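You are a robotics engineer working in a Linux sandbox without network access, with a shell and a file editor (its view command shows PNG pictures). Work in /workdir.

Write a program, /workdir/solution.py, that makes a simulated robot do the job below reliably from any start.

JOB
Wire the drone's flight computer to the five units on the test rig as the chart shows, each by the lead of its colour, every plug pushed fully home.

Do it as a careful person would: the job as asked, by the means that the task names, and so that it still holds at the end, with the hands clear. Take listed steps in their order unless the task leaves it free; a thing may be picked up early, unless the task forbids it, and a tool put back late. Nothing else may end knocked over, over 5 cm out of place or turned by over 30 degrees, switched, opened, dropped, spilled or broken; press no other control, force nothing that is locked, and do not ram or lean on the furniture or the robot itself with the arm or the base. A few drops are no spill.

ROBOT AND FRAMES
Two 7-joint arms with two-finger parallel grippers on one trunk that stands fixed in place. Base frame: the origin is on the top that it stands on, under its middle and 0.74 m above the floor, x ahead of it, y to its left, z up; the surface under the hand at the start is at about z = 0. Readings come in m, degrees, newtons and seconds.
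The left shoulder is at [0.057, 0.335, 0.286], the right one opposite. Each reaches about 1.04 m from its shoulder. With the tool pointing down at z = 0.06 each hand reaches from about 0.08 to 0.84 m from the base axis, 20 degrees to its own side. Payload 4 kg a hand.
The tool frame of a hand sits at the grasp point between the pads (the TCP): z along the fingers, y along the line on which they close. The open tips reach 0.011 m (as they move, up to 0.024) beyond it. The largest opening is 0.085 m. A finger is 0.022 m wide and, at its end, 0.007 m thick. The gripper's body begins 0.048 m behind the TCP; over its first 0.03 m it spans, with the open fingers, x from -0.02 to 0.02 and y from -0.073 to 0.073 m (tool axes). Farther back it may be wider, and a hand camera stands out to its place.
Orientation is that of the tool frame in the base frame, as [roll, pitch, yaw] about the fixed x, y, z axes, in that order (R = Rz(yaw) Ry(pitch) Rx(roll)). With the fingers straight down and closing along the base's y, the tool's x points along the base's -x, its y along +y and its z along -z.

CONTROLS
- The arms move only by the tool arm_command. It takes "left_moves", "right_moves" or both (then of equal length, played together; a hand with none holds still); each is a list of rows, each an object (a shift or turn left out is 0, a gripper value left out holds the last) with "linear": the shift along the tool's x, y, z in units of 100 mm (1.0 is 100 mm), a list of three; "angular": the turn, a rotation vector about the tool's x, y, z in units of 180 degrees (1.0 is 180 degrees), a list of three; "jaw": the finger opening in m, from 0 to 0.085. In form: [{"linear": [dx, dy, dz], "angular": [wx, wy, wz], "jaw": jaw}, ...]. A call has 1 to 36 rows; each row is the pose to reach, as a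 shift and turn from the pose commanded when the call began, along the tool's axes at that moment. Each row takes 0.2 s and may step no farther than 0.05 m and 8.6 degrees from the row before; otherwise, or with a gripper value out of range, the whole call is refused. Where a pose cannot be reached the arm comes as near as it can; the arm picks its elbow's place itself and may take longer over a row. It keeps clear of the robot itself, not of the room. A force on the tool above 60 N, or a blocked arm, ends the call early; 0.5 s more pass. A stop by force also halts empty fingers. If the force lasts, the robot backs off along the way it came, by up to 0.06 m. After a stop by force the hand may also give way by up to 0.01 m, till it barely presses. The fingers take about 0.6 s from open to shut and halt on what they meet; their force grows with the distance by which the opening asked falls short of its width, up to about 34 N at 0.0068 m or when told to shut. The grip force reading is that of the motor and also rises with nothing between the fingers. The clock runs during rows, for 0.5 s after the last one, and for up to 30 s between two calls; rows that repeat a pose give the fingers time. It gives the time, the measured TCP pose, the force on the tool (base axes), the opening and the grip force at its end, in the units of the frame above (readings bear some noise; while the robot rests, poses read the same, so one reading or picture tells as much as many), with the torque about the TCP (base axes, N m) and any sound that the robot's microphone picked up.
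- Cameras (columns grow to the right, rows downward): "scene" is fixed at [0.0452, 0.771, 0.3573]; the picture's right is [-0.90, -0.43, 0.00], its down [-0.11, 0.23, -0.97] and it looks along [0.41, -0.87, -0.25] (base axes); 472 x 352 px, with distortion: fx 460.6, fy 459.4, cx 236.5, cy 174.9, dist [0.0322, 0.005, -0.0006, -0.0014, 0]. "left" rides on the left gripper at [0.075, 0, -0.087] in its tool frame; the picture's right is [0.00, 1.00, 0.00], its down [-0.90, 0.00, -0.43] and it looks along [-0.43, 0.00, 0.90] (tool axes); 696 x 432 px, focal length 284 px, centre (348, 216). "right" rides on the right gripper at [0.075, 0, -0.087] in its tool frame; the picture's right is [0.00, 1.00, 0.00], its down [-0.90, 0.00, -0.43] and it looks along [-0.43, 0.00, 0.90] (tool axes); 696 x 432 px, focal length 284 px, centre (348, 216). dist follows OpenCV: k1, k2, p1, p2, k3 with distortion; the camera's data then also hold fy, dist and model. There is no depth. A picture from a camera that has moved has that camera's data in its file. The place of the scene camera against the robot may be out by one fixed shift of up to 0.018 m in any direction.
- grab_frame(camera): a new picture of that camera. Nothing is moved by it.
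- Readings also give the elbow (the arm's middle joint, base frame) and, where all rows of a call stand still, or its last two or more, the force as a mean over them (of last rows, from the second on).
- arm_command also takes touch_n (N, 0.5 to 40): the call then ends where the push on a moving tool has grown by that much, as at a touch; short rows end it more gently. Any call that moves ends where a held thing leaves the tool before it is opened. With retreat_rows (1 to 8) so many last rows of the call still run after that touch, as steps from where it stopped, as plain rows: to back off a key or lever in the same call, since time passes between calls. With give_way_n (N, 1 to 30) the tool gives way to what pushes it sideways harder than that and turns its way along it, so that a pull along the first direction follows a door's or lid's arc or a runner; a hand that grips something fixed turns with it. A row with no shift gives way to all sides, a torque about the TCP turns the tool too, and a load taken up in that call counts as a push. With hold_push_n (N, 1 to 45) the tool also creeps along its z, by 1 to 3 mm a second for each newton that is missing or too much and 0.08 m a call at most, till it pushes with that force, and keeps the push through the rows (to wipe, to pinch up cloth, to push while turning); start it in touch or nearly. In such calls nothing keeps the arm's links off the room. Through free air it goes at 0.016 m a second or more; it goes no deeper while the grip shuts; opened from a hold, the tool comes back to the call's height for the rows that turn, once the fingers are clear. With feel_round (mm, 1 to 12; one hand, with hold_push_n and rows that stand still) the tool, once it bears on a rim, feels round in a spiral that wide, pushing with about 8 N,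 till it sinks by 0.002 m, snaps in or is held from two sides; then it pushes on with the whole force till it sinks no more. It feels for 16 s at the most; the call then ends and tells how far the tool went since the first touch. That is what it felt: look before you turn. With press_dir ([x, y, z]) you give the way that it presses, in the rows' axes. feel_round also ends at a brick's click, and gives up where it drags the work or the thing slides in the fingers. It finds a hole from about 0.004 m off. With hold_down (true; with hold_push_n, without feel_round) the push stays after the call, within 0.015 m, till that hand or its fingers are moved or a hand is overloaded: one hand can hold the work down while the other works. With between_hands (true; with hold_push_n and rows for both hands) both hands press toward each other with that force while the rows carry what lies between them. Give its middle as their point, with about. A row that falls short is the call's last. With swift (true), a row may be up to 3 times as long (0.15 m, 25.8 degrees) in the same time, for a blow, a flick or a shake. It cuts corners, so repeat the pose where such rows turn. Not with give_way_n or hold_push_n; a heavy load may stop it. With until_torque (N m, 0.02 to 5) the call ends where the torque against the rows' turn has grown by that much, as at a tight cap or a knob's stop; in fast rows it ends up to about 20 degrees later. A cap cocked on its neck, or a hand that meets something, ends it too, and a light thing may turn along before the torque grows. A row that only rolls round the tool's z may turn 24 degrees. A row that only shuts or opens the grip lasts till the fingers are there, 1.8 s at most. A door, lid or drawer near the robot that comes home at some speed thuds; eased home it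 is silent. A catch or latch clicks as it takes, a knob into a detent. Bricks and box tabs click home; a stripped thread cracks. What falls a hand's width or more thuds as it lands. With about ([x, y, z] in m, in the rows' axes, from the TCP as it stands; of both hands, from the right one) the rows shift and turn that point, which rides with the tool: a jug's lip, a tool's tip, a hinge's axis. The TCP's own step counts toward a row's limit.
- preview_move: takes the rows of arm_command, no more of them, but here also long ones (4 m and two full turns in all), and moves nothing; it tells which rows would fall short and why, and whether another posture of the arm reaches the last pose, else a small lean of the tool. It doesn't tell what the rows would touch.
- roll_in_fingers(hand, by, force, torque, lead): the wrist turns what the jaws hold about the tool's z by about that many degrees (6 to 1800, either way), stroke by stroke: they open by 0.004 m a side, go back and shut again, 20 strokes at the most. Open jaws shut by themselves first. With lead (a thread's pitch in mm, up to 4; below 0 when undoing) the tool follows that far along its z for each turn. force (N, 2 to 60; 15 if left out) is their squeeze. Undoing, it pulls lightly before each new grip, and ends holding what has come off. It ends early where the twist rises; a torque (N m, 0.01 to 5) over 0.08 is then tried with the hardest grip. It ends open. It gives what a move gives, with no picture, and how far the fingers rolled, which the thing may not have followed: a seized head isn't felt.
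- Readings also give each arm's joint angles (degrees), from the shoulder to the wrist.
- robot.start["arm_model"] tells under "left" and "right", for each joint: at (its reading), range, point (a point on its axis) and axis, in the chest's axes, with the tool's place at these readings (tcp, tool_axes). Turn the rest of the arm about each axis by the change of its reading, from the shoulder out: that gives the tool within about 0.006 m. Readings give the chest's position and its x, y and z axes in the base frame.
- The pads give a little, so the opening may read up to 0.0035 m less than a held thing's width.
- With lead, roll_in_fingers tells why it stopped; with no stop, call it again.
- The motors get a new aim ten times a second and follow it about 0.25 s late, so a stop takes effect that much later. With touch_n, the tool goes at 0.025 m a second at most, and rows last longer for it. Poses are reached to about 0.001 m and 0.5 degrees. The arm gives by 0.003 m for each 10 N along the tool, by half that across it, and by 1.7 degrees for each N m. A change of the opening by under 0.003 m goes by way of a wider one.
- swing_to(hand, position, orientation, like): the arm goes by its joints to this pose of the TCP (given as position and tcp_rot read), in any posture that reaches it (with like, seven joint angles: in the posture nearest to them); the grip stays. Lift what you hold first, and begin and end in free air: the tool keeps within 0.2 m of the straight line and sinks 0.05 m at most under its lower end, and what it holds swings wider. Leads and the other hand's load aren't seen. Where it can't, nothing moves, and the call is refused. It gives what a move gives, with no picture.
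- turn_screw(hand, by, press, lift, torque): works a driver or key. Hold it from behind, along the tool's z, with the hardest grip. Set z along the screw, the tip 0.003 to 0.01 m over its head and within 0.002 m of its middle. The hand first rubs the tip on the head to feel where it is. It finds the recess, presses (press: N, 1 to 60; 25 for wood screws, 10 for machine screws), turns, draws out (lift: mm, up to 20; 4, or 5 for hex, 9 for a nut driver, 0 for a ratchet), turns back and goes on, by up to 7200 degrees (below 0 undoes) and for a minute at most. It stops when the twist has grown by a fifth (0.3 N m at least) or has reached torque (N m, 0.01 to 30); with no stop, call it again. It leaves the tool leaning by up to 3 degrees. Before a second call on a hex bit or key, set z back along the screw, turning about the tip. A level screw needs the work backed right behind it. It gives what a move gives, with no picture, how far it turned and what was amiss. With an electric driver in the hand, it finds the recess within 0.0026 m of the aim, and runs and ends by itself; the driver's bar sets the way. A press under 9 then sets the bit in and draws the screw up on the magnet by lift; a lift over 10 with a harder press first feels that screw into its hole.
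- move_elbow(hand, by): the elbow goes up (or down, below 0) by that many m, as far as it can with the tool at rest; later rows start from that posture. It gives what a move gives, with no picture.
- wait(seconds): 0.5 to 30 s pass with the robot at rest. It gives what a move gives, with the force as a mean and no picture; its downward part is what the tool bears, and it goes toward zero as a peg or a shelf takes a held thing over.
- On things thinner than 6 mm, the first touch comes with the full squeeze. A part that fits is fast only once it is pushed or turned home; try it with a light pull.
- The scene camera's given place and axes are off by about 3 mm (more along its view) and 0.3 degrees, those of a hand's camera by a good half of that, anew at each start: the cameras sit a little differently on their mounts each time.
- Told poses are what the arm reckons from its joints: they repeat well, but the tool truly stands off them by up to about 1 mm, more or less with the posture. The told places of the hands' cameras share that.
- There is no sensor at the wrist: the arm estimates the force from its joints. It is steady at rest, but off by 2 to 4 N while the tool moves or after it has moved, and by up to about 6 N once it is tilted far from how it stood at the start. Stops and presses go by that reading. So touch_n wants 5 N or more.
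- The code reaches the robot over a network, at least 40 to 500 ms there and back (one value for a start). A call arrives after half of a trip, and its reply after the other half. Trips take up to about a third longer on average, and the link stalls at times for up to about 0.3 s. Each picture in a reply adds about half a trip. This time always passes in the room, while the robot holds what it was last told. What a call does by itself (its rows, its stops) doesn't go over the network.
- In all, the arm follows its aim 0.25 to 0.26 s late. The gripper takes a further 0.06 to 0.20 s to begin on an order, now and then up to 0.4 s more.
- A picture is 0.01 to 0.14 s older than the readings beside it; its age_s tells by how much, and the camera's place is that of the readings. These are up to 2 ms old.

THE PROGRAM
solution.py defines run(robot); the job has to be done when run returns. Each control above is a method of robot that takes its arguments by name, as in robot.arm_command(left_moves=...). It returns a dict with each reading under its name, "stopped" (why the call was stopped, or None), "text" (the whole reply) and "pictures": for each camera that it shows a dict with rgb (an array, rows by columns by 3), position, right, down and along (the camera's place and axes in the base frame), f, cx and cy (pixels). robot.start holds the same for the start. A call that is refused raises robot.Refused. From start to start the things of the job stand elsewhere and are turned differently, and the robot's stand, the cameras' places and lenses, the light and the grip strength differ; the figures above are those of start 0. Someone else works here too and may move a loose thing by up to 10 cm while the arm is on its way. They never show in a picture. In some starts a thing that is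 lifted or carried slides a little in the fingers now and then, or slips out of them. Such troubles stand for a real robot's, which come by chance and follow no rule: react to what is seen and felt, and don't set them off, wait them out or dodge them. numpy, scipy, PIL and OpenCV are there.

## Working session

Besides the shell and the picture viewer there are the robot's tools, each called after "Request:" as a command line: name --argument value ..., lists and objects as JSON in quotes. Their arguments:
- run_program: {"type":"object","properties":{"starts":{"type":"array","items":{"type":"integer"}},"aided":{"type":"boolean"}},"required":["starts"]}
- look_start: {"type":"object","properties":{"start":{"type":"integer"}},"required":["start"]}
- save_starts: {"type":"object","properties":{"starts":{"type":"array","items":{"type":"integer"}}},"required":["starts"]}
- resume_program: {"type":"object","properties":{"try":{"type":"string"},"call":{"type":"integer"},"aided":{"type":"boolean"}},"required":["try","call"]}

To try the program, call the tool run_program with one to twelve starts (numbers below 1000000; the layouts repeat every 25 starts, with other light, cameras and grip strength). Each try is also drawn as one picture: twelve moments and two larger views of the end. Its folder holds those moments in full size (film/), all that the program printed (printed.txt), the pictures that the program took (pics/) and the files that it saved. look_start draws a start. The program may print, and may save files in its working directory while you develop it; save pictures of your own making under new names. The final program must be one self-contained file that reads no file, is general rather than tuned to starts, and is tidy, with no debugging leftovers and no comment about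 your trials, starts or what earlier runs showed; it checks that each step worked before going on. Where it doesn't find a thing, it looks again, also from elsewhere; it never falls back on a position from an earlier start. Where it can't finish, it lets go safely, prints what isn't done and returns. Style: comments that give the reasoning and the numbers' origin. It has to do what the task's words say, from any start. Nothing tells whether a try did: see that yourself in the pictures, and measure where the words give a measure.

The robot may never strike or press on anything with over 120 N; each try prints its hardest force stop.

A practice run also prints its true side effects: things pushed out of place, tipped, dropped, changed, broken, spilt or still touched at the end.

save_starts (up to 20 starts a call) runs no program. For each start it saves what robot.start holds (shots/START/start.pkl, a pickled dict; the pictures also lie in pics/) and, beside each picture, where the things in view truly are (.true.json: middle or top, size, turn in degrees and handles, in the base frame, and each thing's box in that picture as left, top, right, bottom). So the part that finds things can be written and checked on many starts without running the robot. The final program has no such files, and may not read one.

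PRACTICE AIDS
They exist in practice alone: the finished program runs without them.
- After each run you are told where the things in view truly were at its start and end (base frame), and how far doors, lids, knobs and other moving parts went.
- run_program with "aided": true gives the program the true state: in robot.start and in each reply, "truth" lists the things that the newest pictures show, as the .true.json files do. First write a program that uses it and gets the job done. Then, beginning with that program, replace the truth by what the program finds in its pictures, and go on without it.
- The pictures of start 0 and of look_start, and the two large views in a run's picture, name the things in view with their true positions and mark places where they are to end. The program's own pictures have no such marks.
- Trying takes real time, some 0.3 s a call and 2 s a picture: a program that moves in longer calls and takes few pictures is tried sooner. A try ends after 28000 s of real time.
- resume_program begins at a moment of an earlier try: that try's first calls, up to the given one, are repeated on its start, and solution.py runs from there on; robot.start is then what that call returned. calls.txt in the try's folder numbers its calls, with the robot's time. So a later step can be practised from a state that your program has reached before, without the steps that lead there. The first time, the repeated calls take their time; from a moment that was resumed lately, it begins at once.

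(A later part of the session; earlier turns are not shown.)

Request:
run_program --starts '[400,401,402,403,405,406,409,410,411,412,413,414]' --aided false

```text
start 400: the program ran to its end; ended at 514 s after 345 calls; force stops 0; side effects: none; picture: runs/031_start400/film.png
truly, at the start (base frame, m): blue lead middle [0.244, 0.122, 0.004]; blue plug middle [0.367, 0.095, 0.005], turned -110.0 degrees; blue plug middle [0.331, 0.062, 0.005], turned -104.0 degrees; white lead middle [0.303, -0.273, 0.003]; white plug middle [0.419, -0.249, 0.005], turned -92.0 degrees; white plug middle [0.417, -0.305, 0.005], turned -92.0 degrees; green lead middle [0.236, 0.185, 0.002]; green plug middle [0.326, 0.258, 0.005], turned -63.0 degrees; green plug middle [0.35, 0.208, 0.005], turned -68.0 degrees; yellow lead middle [0.296, -0.064, 0.003]; yellow plug middle [0.406, -0.017, 0.007], turned -80.0 degrees; yellow plug middle [0.416, -0.072, 0.007], turned -80.0 degrees; red lead middle [0.226, -0.143, 0.003]; red plug middle [0.344, -0.146, 0.006], turned -105.0 degrees; red plug middle [0.329, -0.2, 0.006], turned -105.0 degrees; wiring chart middle [0.664, -0.02, 0.133], turned -90.0 degrees
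truly, at the end (base frame, m): blue lead middle [0.335, 0.17, 0.019]; blue plug middle [0.434, 0.28, 0.036], turned -90.0 degrees; blue plug middle [0.434, 0.058, 0.036], turned -91.0 degrees; white lead middle [0.324, 0.089, 0.019]; white plug middle [0.434, 0.15, 0.036], turned -90.0 degrees; white plug middle [0.434, 0.024, 0.036], turned -90.0 degrees; green lead middle [0.328, -0.093, 0.02]; green plug middle [0.434, -0.011, 0.036], turned -88.0 degrees; green plug middle [0.434, -0.175, 0.037], turned -90.0 degrees; yellow lead middle [0.337, -0.157, 0.019]; yellow plug middle [0.437, -0.044, 0.037], turned -90.0 degrees; yellow plug middle [0.437, -0.27, 0.036], turned -90.0 degrees; red lead middle [0.353, -0.221, 0.02]; red plug middle [0.434, -0.078, 0.037], turned -90.0 degrees; red plug middle [0.434, -0.365, 0.036], turned -90.0 degrees; stapler arm middle [0.641, 0.58, 0.041], turned to -0.0 degrees (shut 0.0, open 9.0)
truly, parts that move: stapler arm turns from 0 (shut) to 9 (open) degrees: -0 at the start, -0 to -0 on the way, -0 at the end

start 401: the program ran to its end; ended at 524 s after 324 calls; force stops 0; side effects: none; picture: runs/031_start401/film.png
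truly, at the start (base frame, m): blue lead middle [0.198, 0.097, 0.003]; blue plug middle [0.314, 0.122, 0.005], turned -92.0 degrees; blue plug middle [0.312, 0.066, 0.005], turned -92.0 degrees; white lead middle [0.2, -0.387, 0.003]; white plug middle [0.291, -0.312, 0.005], turned -64.0 degrees; white plug middle [0.316, -0.362, 0.005], turned -64.0 degrees; green lead middle [0.297, 0.285, 0.002]; green plug middle [0.413, 0.296, 0.005], turned -99.0 degrees; green plug middle [0.405, 0.24, 0.005], turned -99.0 degrees; yellow lead middle [0.305, -0.024, 0.003]; yellow plug middle [0.418, -0.064, 0.007], turned -123.0 degrees; yellow plug middle [0.388, -0.111, 0.007], turned -123.0 degrees; red lead middle [0.231, -0.248, 0.003]; red plug middle [0.338, -0.196, 0.006], turned -78.0 degrees; red plug middle [0.349, -0.251, 0.006], turned -78.0 degrees; wiring chart middle [0.656, -0.092, 0.133], turned -89.0 degrees
truly, at the end (base frame, m): blue lead middle [0.334, 0.12, 0.02]; blue plug middle [0.434, 0.23, 0.037], turned -89.0 degrees; blue plug middle [0.434, 0.008, 0.036], turned -91.0 degrees; white lead middle [0.324, 0.038, 0.02]; white plug middle [0.434, 0.1, 0.036], turned -90.0 degrees; white plug middle [0.434, -0.026, 0.036], turned -90.0 degrees; green lead middle [0.328, -0.143, 0.019]; green plug middle [0.434, -0.06, 0.036], turned -88.0 degrees; green plug middle [0.434, -0.225, 0.036], turned -90.0 degrees; yellow lead middle [0.337, -0.207, 0.018]; yellow plug middle [0.437, -0.094, 0.036], turned -90.0 degrees; yellow plug middle [0.437, -0.32, 0.036], turned -90.0 degrees; red lead middle [0.353, -0.271, 0.02]; red plug middle [0.434, -0.128, 0.037], turned -90.0 degrees; red plug middle [0.434, -0.415, 0.036], turned -90.0 degrees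; stapler arm middle [0.641, 0.53, 0.041], turned to -0.0 degrees (shut 0.0, open 9.0)
truly, parts that move: stapler arm turns from 0 (shut) to 9 (open) degrees: -0 at the start, -0 to -0 on the way, -0 at the end

start 402: the program ran to its end; ended at 617 s after 365 calls; force stops 0; side effects: none; picture: runs/031_start402/film.png
truly, at the start (base frame, m): blue lead middle [0.298, 0.183, 0.003]; blue plug middle [0.382, 0.265, 0.005], turned -60.0 degrees; blue plug middle [0.411, 0.217, 0.005], turned -60.0 degrees; white lead middle [0.298, -0.158, 0.003]; white plug middle [0.41, -0.195, 0.005], turned -122.0 degrees; white plug middle [0.38, -0.242, 0.005], turned -122.0 degrees; green lead middle [0.167, 0.252, 0.002]; green plug middle [0.268, 0.309, 0.005], turned -75.0 degrees; green plug middle [0.283, 0.255, 0.005], turned -75.0 degrees; yellow lead middle [0.255, 0.015, 0.003]; yellow plug middle [0.367, 0.056, 0.007], turned -84.0 degrees; yellow plug middle [0.374, 0.001, 0.007], turned -84.0 degrees; red lead middle [0.145, -0.004, 0.004]; red plug middle [0.26, 0.022, 0.006], turned -90.0 degrees; red plug middle [0.259, -0.033, 0.006], turned -91.0 degrees; wiring chart middle [0.659, 0.038, 0.133], turned -91.0 degrees
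truly, at the end (base frame, m): blue lead middle [0.334, 0.22, 0.02]; blue plug middle [0.434, 0.33, 0.036], turned -90.0 degrees; blue plug middle [0.434, 0.109, 0.036], turned -91.0 degrees; white lead middle [0.324, 0.138, 0.02]; white plug middle [0.434, 0.2, 0.036], turned -90.0 degrees; white plug middle [0.434, 0.074, 0.036], turned -90.0 degrees; green lead middle [0.328, -0.043, 0.019]; green plug middle [0.434, 0.04, 0.036], turned -90.0 degrees; green plug middle [0.434, -0.125, 0.036], turned -90.0 degrees; yellow lead middle [0.336, -0.108, 0.019]; yellow plug middle [0.437, 0.006, 0.036], turned -89.0 degrees; yellow plug middle [0.437, -0.22, 0.036], turned -90.0 degrees; red lead middle [0.353, -0.171, 0.02]; red plug middle [0.434, -0.028, 0.037], turned -90.0 degrees; red plug middle [0.434, -0.315, 0.037], turned -91.0 degrees; stapler arm middle [0.641, 0.63, 0.041], turned to -0.0 degrees (shut 0.0, open 9.0)
truly, parts that move: stapler arm turns from 0 (shut) to 9 (open) degrees: -0 at the start, -0 to -0 on the way, -0 at the end

start 403: the program ran to its end; ended at 546 s after 326 calls; force stops 0; side effects: none; picture: runs/031_start403/film.png
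truly, at the start (base frame, m): blue lead middle [0.255, 0.088, 0.003]; blue plug middle [0.371, 0.111, 0.005], turned -93.0 degrees; blue plug middle [0.368, 0.055, 0.005], turned -93.0 degrees; white lead middle [0.228, -0.307, 0.003]; white plug middle [0.343, -0.28, 0.005], turned -90.0 degrees; white plug middle [0.343, -0.336, 0.005], turned -90.0 degrees; green lead middle [0.256, 0.287, 0.002]; green plug middle [0.366, 0.324, 0.005], turned -85.0 degrees; green plug middle [0.371, 0.268, 0.005], turned -85.0 degrees; yellow lead middle [0.262, -0.081, 0.004]; yellow plug middle [0.344, 0.008, 0.007], turned -57.0 degrees; yellow plug middle [0.375, -0.04, 0.007], turned -55.0 degrees; red lead middle [0.303, -0.132, 0.003]; red plug middle [0.412, -0.177, 0.006], turned -127.0 degrees; red plug middle [0.379, -0.222, 0.006], turned -127.0 degrees; wiring chart middle [0.653, -0.024, 0.133], turned -90.0 degrees
truly, at the end (base frame, m): blue lead middle [0.335, 0.17, 0.02]; blue plug middle [0.434, 0.28, 0.037], turned -90.0 degrees; blue plug middle [0.434, 0.058, 0.036], turned -91.0 degrees; white lead middle [0.324, 0.089, 0.02]; white plug middle [0.434, 0.15, 0.036], turned -90.0 degrees; white plug middle [0.434, 0.024, 0.036], turned -90.0 degrees; green lead middle [0.328, -0.093, 0.019]; green plug middle [0.434, -0.01, 0.036], turned -90.0 degrees; green plug middle [0.434, -0.175, 0.036], turned -90.0 degrees; yellow lead middle [0.337, -0.158, 0.019]; yellow plug middle [0.437, -0.044, 0.037], turned -90.0 degrees; yellow plug middle [0.437, -0.27, 0.036], turned -90.0 degrees; red lead middle [0.352, -0.221, 0.02]; red plug middle [0.434, -0.078, 0.036], turned -90.0 degrees; red plug middle [0.434, -0.365, 0.037], turned -91.0 degrees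; stapler arm middle [0.641, 0.58, 0.041], turned to -0.0 degrees (shut 0.0, open 9.0)
truly, parts that move: stapler arm turns from 0 (shut) to 9 (open) degrees: -0 at the start, -0 to -0 on the way, -0 at the end

start 405: the program ran to its end; ended at 479 s after 307 calls; force stops 0; side effects: none; picture: runs/031_start405/film.png
truly, at the start (base frame, m): blue lead middle [0.197, 0.146, 0.003]; blue plug middle [0.296, 0.21, 0.005], turned -71.0 degrees; blue plug middle [0.314, 0.157, 0.005], turned -71.0 degrees; white lead middle [0.234, -0.168, 0.003]; white plug middle [0.348, -0.196, 0.005], turned -117.0 degrees; white plug middle [0.322, -0.246, 0.005], turned -117.0 degrees; green lead middle [0.305, 0.372, 0.002]; green plug middle [0.414, 0.411, 0.005], turned -84.0 degrees; green plug middle [0.42, 0.355, 0.005], turned -84.0 degrees; yellow lead middle [0.304, 0.08, 0.003]; yellow plug middle [0.405, 0.144, 0.007], turned -71.0 degrees; yellow plug middle [0.423, 0.091, 0.007], turned -71.0 degrees; red lead middle [0.193, 0.016, 0.003]; red plug middle [0.303, -0.026, 0.006], turned -125.0 degrees; red plug middle [0.271, -0.072, 0.006], turned -125.0 degrees; wiring chart middle [0.664, 0.03, 0.133], turned -90.0 degrees
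truly, at the end (base frame, m): blue lead middle [0.335, 0.22, 0.019]; blue plug middle [0.434, 0.33, 0.037], turned -90.0 degrees; blue plug middle [0.434, 0.108, 0.036], turned -91.0 degrees; white lead middle [0.324, 0.139, 0.018]; white plug middle [0.434, 0.2, 0.036], turned -90.0 degrees; white plug middle [0.434, 0.074, 0.036], turned -90.0 degrees; green lead middle [0.328, -0.043, 0.02]; green plug middle [0.434, 0.04, 0.037], turned -90.0 degrees; green plug middle [0.434, -0.125, 0.037], turned -90.0 degrees; yellow lead middle [0.336, -0.107, 0.019]; yellow plug middle [0.437, 0.006, 0.037], turned -90.0 degrees; yellow plug middle [0.437, -0.22, 0.036], turned -90.0 degrees; red lead middle [0.353, -0.171, 0.02]; red plug middle [0.434, -0.028, 0.037], turned -90.0 degrees; red plug middle [0.434, -0.315, 0.037], turned -90.0 degrees; stapler arm middle [0.641, 0.63, 0.041], turned to -0.0 degrees (shut 0.0, open 9.0)
truly, parts that move: stapler arm turns from 0 (shut) to 9 (open) degrees: -0 at the start, -0 to -0 on the way, -0 at the end

start 406: the program ran to its end; ended at 527 s after 332 calls; force stops 0; side effects: none; picture: runs/031_start406/film.png
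truly, at the start (base frame, m): blue lead middle [0.199, 0.145, 0.003]; blue plug middle [0.291, 0.219, 0.005], turned -65.0 degrees; blue plug middle [0.315, 0.169, 0.005], turned -65.0 degrees; white lead middle [0.22, -0.184, 0.003]; white plug middle [0.337, -0.19, 0.005], turned -107.0 degrees; white plug middle [0.321, -0.244, 0.005], turned -107.0 degrees; green lead middle [0.295, 0.341, 0.002]; green plug middle [0.403, 0.384, 0.005], turned -82.0 degrees; green plug middle [0.41, 0.328, 0.005], turned -82.0 degrees; yellow lead middle [0.293, 0.151, 0.004]; yellow plug middle [0.409, 0.169, 0.007], turned -93.0 degrees; yellow plug middle [0.405, 0.113, 0.007], turned -93.0 degrees; red lead middle [0.294, -0.099, 0.003]; red plug middle [0.409, -0.071, 0.006], turned -90.0 degrees; red plug middle [0.409, -0.127, 0.006], turned -90.0 degrees; wiring chart middle [0.662, 0.039, 0.133], turned -91.0 degrees
truly, at the end (base frame, m): blue lead middle [0.335, 0.27, 0.019]; blue plug middle [0.434, 0.38, 0.037], turned -90.0 degrees; blue plug middle [0.434, 0.158, 0.036], turned -90.0 degrees; white lead middle [0.324, 0.189, 0.019]; white plug middle [0.434, 0.25, 0.036], turned -90.0 degrees; white plug middle [0.434, 0.124, 0.036], turned -90.0 degrees; green lead middle [0.328, 0.008, 0.02]; green plug middle [0.434, 0.09, 0.037], turned -90.0 degrees; green plug middle [0.434, -0.075, 0.036], turned -90.0 degrees; yellow lead middle [0.336, -0.055, 0.019]; yellow plug middle [0.437, 0.056, 0.037], turned -90.0 degrees; yellow plug middle [0.437, -0.17, 0.036], turned -90.0 degrees; red lead middle [0.353, -0.121, 0.02]; red plug middle [0.434, 0.022, 0.036], turned -90.0 degrees; red plug middle [0.434, -0.265, 0.037], turned -90.0 degrees; stapler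 arm middle [0.641, 0.68, 0.041], turned to -0.0 degrees (shut 0.0, open 9.0)
truly, parts that move: stapler arm turns from 0 (shut) to 9 (open) degrees: -0 at the start, -0 to -0 on the way, -0 at the end

start 409: the program ran to its end; ended at 481 s after 329 calls; force stops 0; side effects: none; picture: runs/031_start409/film.png
truly, at the start (base frame, m): blue lead middle [0.24, 0.061, 0.003]; blue plug middle [0.332, 0.134, 0.005], turned -65.0 degrees; blue plug middle [0.356, 0.083, 0.005], turned -65.0 degrees; white lead middle [0.245, -0.209, 0.003]; white plug middle [0.362, -0.225, 0.005], turned -111.0 degrees; white plug middle [0.341, -0.277, 0.005], turned -111.0 degrees; green lead middle [0.208, 0.25, 0.002]; green plug middle [0.312, 0.304, 0.005], turned -77.0 degrees; green plug middle [0.325, 0.249, 0.005], turned -77.0 degrees; yellow lead middle [0.184, -0.092, 0.003]; yellow plug middle [0.282, -0.024, 0.007], turned -69.0 degrees; yellow plug middle [0.303, -0.076, 0.007], turned -69.0 degrees; red lead middle [0.26, -0.119, 0.003]; red plug middle [0.377, -0.087, 0.006], turned -119.0 degrees; red plug middle [0.35, -0.136, 0.006], turned -119.0 degrees; wiring chart middle [0.614, -0.02, 0.133], turned -90.0 degrees
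truly, at the end (base frame, m): blue lead middle [0.285, 0.17, 0.02]; blue plug middle [0.384, 0.28, 0.037], turned -90.0 degrees; blue plug middle [0.384, 0.058, 0.036], turned -90.0 degrees; white lead middle [0.274, 0.089, 0.019]; white plug middle [0.384, 0.15, 0.036], turned -90.0 degrees; white plug middle [0.384, 0.024, 0.036], turned -90.0 degrees; green lead middle [0.278, -0.093, 0.02]; green plug middle [0.384, -0.01, 0.037], turned -90.0 degrees; green plug middle [0.384, -0.175, 0.037], turned -90.0 degrees; yellow lead middle [0.287, -0.157, 0.019]; yellow plug middle [0.387, -0.044, 0.037], turned -90.0 degrees; yellow plug middle [0.387, -0.27, 0.036], turned -90.0 degrees; red lead middle [0.307, -0.228, 0.02]; red plug middle [0.384, -0.078, 0.037], turned -90.0 degrees; red plug middle [0.384, -0.365, 0.036], turned -90.0 degrees; stapler arm middle [0.591, 0.58, 0.041], turned to -0.0 degrees (shut 0.0, open 9.0)
truly, parts that move: stapler arm turns from 0 (shut) to 9 (open) degrees: -0 at the start, -0 to -0 on the way, -0 at the end

start 410: the program ran to its end; ended at 503 s after 330 calls; force stops 0; side effects: none; picture: runs/031_start410/film.png
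truly, at the start (base frame, m): blue lead middle [0.181, 0.077, 0.003]; blue plug middle [0.298, 0.119, 0.005], turned -79.0 degrees; blue plug middle [0.29, 0.067, 0.005], turned -80.0 degrees; white lead middle [0.159, -0.252, 0.003]; white plug middle [0.277, -0.259, 0.005], turned -107.0 degrees; white plug middle [0.26, -0.313, 0.005], turned -107.0 degrees; green lead middle [0.246, 0.258, 0.002]; green plug middle [0.363, 0.26, 0.005], turned -103.0 degrees; green plug middle [0.35, 0.206, 0.005], turned -103.0 degrees; yellow lead middle [0.229, -0.003, 0.003]; yellow plug middle [0.347, -0.009, 0.007], turned -105.0 degrees; yellow plug middle [0.333, -0.064, 0.007], turned -108.0 degrees; red lead middle [0.306, -0.149, 0.003]; red plug middle [0.424, -0.141, 0.006], turned -100.0 degrees; red plug middle [0.414, -0.196, 0.006], turned -100.0 degrees; wiring chart middle [0.658, -0.036, 0.133], turned -88.0 degrees
truly, at the end (base frame, m): blue lead middle [0.334, 0.17, 0.019]; blue plug middle [0.434, 0.28, 0.037], turned -90.0 degrees; blue plug middle [0.434, 0.058, 0.035], turned -92.0 degrees; white lead middle [0.323, 0.087, 0.019]; white plug middle [0.434, 0.15, 0.037], turned -90.0 degrees; white plug middle [0.434, 0.024, 0.035], turned -90.0 degrees; green lead middle [0.328, -0.094, 0.019]; green plug middle [0.434, -0.011, 0.036], turned -88.0 degrees; green plug middle [0.434, -0.175, 0.036], turned -90.0 degrees; yellow lead middle [0.336, -0.158, 0.019]; yellow plug middle [0.437, -0.044, 0.036], turned -89.0 degrees; yellow plug middle [0.437, -0.27, 0.036], turned -90.0 degrees; red lead middle [0.353, -0.221, 0.02]; red plug middle [0.434, -0.078, 0.037], turned -90.0 degrees; red plug middle [0.434, -0.365, 0.037], turned -90.0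 degrees; stapler arm middle [0.641, 0.58, 0.041], turned to -0.0 degrees (shut 0.0, open 9.0)
truly, parts that move: stapler arm turns from 0 (shut) to 9 (open) degrees: -0 at the start, -0 to -0 on the way, -0 at the end

start 411: the program ran to its end; ended at 550 s after 318 calls; force stops 0; side effects: none; picture: runs/031_start411/film.png
truly, at the start (base frame, m): blue lead middle [0.211, 0.171, 0.004]; blue plug middle [0.288, 0.262, 0.005], turned -56.0 degrees; blue plug middle [0.336, 0.185, 0.006], turned -71.0 degrees; white lead middle [0.294, -0.274, 0.003]; white plug middle [0.407, -0.239, 0.005], turned -86.0 degrees; white plug middle [0.41, -0.295, 0.005], turned -86.0 degrees; green lead middle [0.277, 0.35, 0.002]; green plug middle [0.385, 0.393, 0.005], turned -82.0 degrees; green plug middle [0.393, 0.338, 0.005], turned -82.0 degrees; yellow lead middle [0.287, 0.132, 0.003]; yellow plug middle [0.395, 0.08, 0.007], turned -129.0 degrees; yellow plug middle [0.361, 0.036, 0.007], turned -129.0 degrees; red lead middle [0.276, -0.053, 0.003]; red plug middle [0.389, -0.087, 0.006], turned -120.0 degrees; red plug middle [0.361, -0.135, 0.006], turned -120.0 degrees; wiring chart middle [0.652, 0.042, 0.133], turned -89.0 degrees
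truly, at the end (base frame, m): blue lead middle [0.335, 0.219, 0.02]; blue plug middle [0.434, 0.33, 0.036], turned -90.0 degrees; blue plug middle [0.434, 0.108, 0.036], turned -91.0 degrees; white lead middle [0.324, 0.138, 0.02]; white plug middle [0.434, 0.2, 0.037], turned -90.0 degrees; white plug middle [0.434, 0.074, 0.036], turned -90.0 degrees; green lead middle [0.328, -0.043, 0.02]; green plug middle [0.434, 0.04, 0.037], turned -90.0 degrees; green plug middle [0.434, -0.125, 0.036], turned -90.0 degrees; yellow lead middle [0.336, -0.107, 0.019]; yellow plug middle [0.437, 0.006, 0.037], turned -90.0 degrees; yellow plug middle [0.437, -0.22, 0.036], turned -90.0 degrees; red lead middle [0.353, -0.171, 0.02]; red plug middle [0.434, -0.028, 0.037], turned -90.0 degrees; red plug middle [0.434, -0.315, 0.037], turned -90.0 degrees; stapler arm middle [0.641, 0.63, 0.041], turned to -0.0 degrees (shut 0.0, open 9.0)
truly, parts that move: stapler arm turns from 0 (shut) to 9 (open) degrees: -0 at the start, -0 to -0 on the way, -0 at the end

start 412: the program ran to its end; ended at 514 s after 315 calls; force stops 0; side effects: none; picture: runs/031_start412/film.png
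truly, at the start (base frame, m): blue lead middle [0.191, 0.133, 0.003]; blue plug middle [0.309, 0.136, 0.005], turned -102.0 degrees; blue plug middle [0.297, 0.082, 0.005], turned -102.0 degrees; white lead middle [0.215, -0.342, 0.003]; white plug middle [0.332, -0.325, 0.005], turned -96.0 degrees; white plug middle [0.326, -0.381, 0.005], turned -96.0 degrees; green lead middle [0.259, 0.318, 0.002]; green plug middle [0.366, 0.272, 0.005], turned -127.0 degrees; green plug middle [0.332, 0.228, 0.005], turned -127.0 degrees; yellow lead middle [0.189, -0.022, 0.003]; yellow plug middle [0.302, 0.018, 0.007], turned -84.0 degrees; yellow plug middle [0.307, -0.038, 0.007], turned -84.0 degrees; red lead middle [0.245, -0.151, 0.003]; red plug middle [0.363, -0.161, 0.006], turned -109.0 degrees; red plug middle [0.344, -0.214, 0.006], turned -109.0 degrees; wiring chart middle [0.607, -0.055, 0.133], turned -90.0 degrees
truly, at the end (base frame, m): blue lead middle [0.285, 0.12, 0.021]; blue plug middle [0.384, 0.23, 0.037], turned -90.0 degrees; blue plug middle [0.384, 0.008, 0.037], turned -90.0 degrees; white lead middle [0.273, 0.038, 0.018]; white plug middle [0.384, 0.1, 0.036], turned -89.0 degrees; white plug middle [0.384, -0.026, 0.035], turned -90.0 degrees; green lead middle [0.278, -0.143, 0.02]; green plug middle [0.384, -0.06, 0.037], turned -90.0 degrees; green plug middle [0.384, -0.225, 0.036], turned -90.0 degrees; yellow lead middle [0.286, -0.208, 0.019]; yellow plug middle [0.387, -0.094, 0.036], turned -89.0 degrees; yellow plug middle [0.387, -0.32, 0.036], turned -90.0 degrees; red lead middle [0.303, -0.271, 0.02]; red plug middle [0.384, -0.128, 0.037], turned -90.0 degrees; red plug middle [0.384, -0.415, 0.037], turned -90.0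 degrees; stapler arm middle [0.591, 0.53, 0.041], turned to -0.0 degrees (shut 0.0, open 9.0)
truly, parts that move: stapler arm turns from 0 (shut) to 9 (open) degrees: -0 at the start, -0 to -0 on the way, -0 at the end

start 413: the program ran to its end; ended at 540 s after 340 calls; force stops 0; side effects: none; picture: runs/031_start413/film.png
truly, at the start (base frame, m): blue lead middle [0.119, 0.008, 0.004]; blue plug middle [0.225, 0.055, 0.005], turned -85.0 degrees; blue plug middle [0.24, -0.008, 0.005], turned -86.0 degrees; white lead middle [0.116, -0.233, 0.003]; white plug middle [0.233, -0.233, 0.005], turned -104.0 degrees; white plug middle [0.22, -0.287, 0.005], turned -104.0 degrees; green lead middle [0.088, 0.236, 0.002]; green plug middle [0.204, 0.251, 0.005], turned -97.0 degrees; green plug middle [0.197, 0.195, 0.005], turned -97.0 degrees; yellow lead middle [0.212, 0.051, 0.003]; yellow plug middle [0.331, 0.04, 0.007], turned -109.0 degrees; yellow plug middle [0.312, -0.013, 0.007], turned -106.0 degrees; red lead middle [0.188, -0.181, 0.003]; red plug middle [0.288, -0.147, 0.006], turned -69.0 degrees; red plug middle [0.308, -0.199, 0.006], turned -69.0 degrees; wiring chart middle [0.614, -0.02, 0.133], turned -90.0 degrees
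truly, at the end (base frame, m): blue lead middle [0.285, 0.17, 0.02]; blue plug middle [0.384, 0.28, 0.037], turned -90.0 degrees; blue plug middle [0.384, 0.058, 0.036], turned -90.0 degrees; white lead middle [0.274, 0.088, 0.02]; white plug middle [0.384, 0.15, 0.036], turned -90.0 degrees; white plug middle [0.384, 0.024, 0.037], turned -90.0 degrees; green lead middle [0.278, -0.094, 0.02]; green plug middle [0.384, -0.011, 0.036], turned -88.0 degrees; green plug middle [0.384, -0.175, 0.037], turned -90.0 degrees; yellow lead middle [0.286, -0.157, 0.019]; yellow plug middle [0.387, -0.044, 0.037], turned -90.0 degrees; yellow plug middle [0.387, -0.27, 0.036], turned -90.0 degrees; red lead middle [0.303, -0.218, 0.02]; red plug middle [0.384, -0.078, 0.037], turned -90.0 degrees; red plug middle [0.384, -0.365, 0.037], turned -91.0 degrees; stapler arm middle [0.591, 0.58, 0.041], turned to -0.0 degrees (shut 0.0, open 9.0)
truly, parts that move: stapler arm turns from 0 (shut) to 9 (open) degrees: -0 at the start, -0 to -0 on the way, -0 at the end

start 414: the program ran to its end; ended at 551 s after 299 calls; force stops 0; side effects: none; picture: runs/031_start414/film.png
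truly, at the start (base frame, m): blue lead middle [0.213, 0.08, 0.003]; blue plug middle [0.321, 0.125, 0.005], turned -81.0 degrees; blue plug middle [0.33, 0.07, 0.005], turned -81.0 degrees; white lead middle [0.228, -0.315, 0.003]; white plug middle [0.34, -0.352, 0.005], turned -122.0 degrees; white plug middle [0.31, -0.4, 0.005], turned -122.0 degrees; green lead middle [0.192, 0.239, 0.002]; green plug middle [0.309, 0.236, 0.005], turned -105.0 degrees; green plug middle [0.294, 0.182, 0.005], turned -105.0 degrees; yellow lead middle [0.281, -0.065, 0.003]; yellow plug middle [0.388, -0.011, 0.007], turned -77.0 degrees; yellow plug middle [0.401, -0.065, 0.007], turned -77.0 degrees; red lead middle [0.31, -0.221, 0.003]; red plug middle [0.424, -0.194, 0.006], turned -91.0 degrees; red plug middle [0.424, -0.25, 0.006], turned -91.0 degrees; wiring chart middle [0.662, -0.02, 0.133], turned -91.0 degrees
truly, at the end (base frame, m): blue lead middle [0.334, 0.12, 0.02]; blue plug middle [0.434, 0.23, 0.037], turned -89.0 degrees; blue plug middle [0.434, 0.009, 0.036], turned -92.0 degrees; white lead middle [0.324, 0.038, 0.019]; white plug middle [0.434, 0.1, 0.036], turned -90.0 degrees; white plug middle [0.434, -0.026, 0.036], turned -90.0 degrees; green lead middle [0.328, -0.143, 0.019]; green plug middle [0.434, -0.061, 0.036], turned -88.0 degrees; green plug middle [0.434, -0.225, 0.036], turned -90.0 degrees; yellow lead middle [0.336, -0.208, 0.019]; yellow plug middle [0.437, -0.094, 0.036], turned -89.0 degrees; yellow plug middle [0.437, -0.32, 0.036], turned -90.0 degrees; red lead middle [0.353, -0.271, 0.02]; red plug middle [0.434, -0.128, 0.036], turned -90.0 degrees; red plug middle [0.434, -0.415, 0.037], turned -90.0 degrees;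 stapler arm middle [0.641, 0.53, 0.041], turned to -0.0 degrees (shut 0.0, open 9.0)
truly, parts that move: stapler arm turns from 0 (shut) to 9 (open) degrees: -0 at the start, -0 to -0 on the way, -0 at the end
```

Request:
run_program --starts '[420]' --aided false

```text
start 420: the program ran to its end; ended at 563 s after 358 calls; force stops 0; side effects: none; picture: runs/032_start420/film.png
truly, at the start (base frame, m): blue lead middle [0.258, 0.069, 0.003]; blue plug middle [0.34, 0.154, 0.005], turned -58.0 degrees; blue plug middle [0.37, 0.106, 0.005], turned -58.0 degrees; white lead middle [0.241, -0.219, 0.003]; white plug middle [0.358, -0.213, 0.005], turned -101.0 degrees; white plug middle [0.348, -0.268, 0.005], turned -101.0 degrees; green lead middle [0.249, 0.332, 0.002]; green plug middle [0.364, 0.31, 0.005], turned -115.0 degrees; green plug middle [0.34, 0.259, 0.005], turned -115.0 degrees; yellow lead middle [0.229, -0.074, 0.003]; yellow plug middle [0.346, -0.081, 0.007], turned -103.0 degrees; yellow plug middle [0.334, -0.136, 0.007], turned -103.0 degrees; red lead middle [0.133, -0.15, 0.003]; red plug middle [0.247, -0.121, 0.006], turned -89.0 degrees; red plug middle [0.248, -0.176, 0.006], turned -92.0 degrees; wiring chart middle [0.61, -0.101, 0.133], turned -89.0 degrees
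truly, at the end (base frame, m): blue lead middle [0.285, 0.12, 0.02]; blue plug middle [0.384, 0.23, 0.037], turned -90.0 degrees; blue plug middle [0.384, 0.008, 0.036], turned -90.0 degrees; white lead middle [0.274, 0.039, 0.02]; white plug middle [0.384, 0.1, 0.037], turned -90.0 degrees; white plug middle [0.384, -0.026, 0.036], turned -90.0 degrees; green lead middle [0.278, -0.144, 0.019]; green plug middle [0.384, -0.061, 0.036], turned -89.0 degrees; green plug middle [0.384, -0.225, 0.036], turned -90.0 degrees; yellow lead middle [0.287, -0.205, 0.019]; yellow plug middle [0.387, -0.094, 0.036], turned -89.0 degrees; yellow plug middle [0.387, -0.32, 0.036], turned -90.0 degrees; red lead middle [0.303, -0.271, 0.02]; red plug middle [0.384, -0.128, 0.036], turned -90.0 degrees; red plug middle [0.384, -0.415, 0.037], turned -90.0 degrees; stapler arm middle [0.591, 0.53, 0.041], turned to -0.0 degrees (shut 0.0, open 9.0)
truly, parts that move: stapler arm turns from 0 (shut) to 9 (open) degrees: -0 at the start, -0 to -0 on the way, -0 at the end
```

```bash
cd /workdir; md5sum solution.py tmp/final_v1.py runs/032_start420/solution.py runs/025_start304/solution.py; cat runs/031_*/printed.txt runs/032_*/printed.txt | wc -c; grep -cE "note\(|mark\(|open\(|truth|pickle" solution.py; wc -l solution.py
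```

```text
0b9a83fcff4681a60246dd79f636c62b  solution.py
0b9a83fcff4681a60246dd79f636c62b  tmp/final_v1.py
0b9a83fcff4681a60246dd79f636c62b  runs/032_start420/solution.py
0b9a83fcff4681a60246dd79f636c62b  runs/025_start304/solution.py
0
0
1344 solution.py
```

View /workdir/runs/032_start420/film.png

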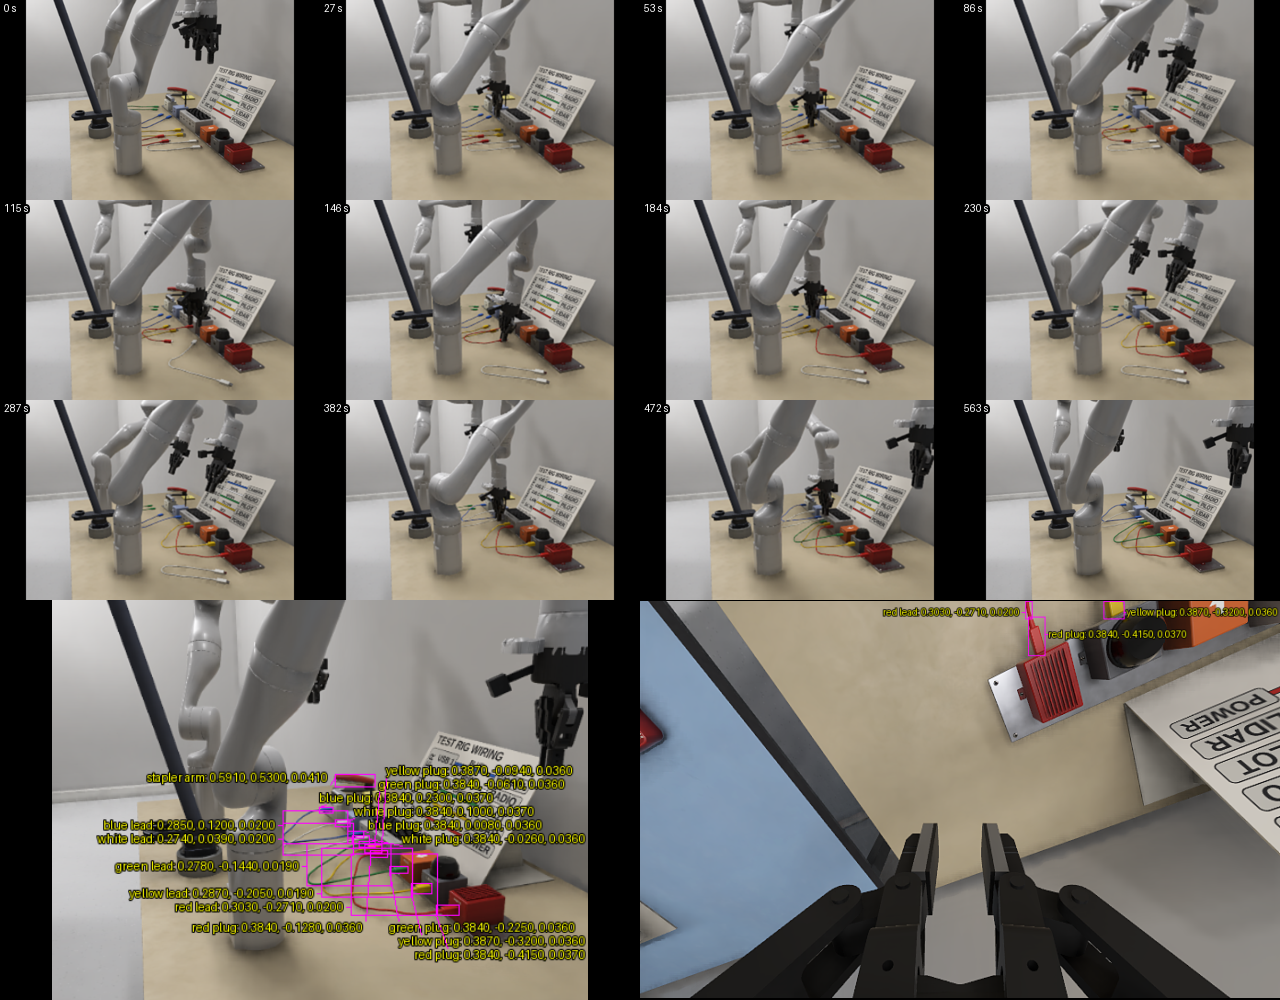

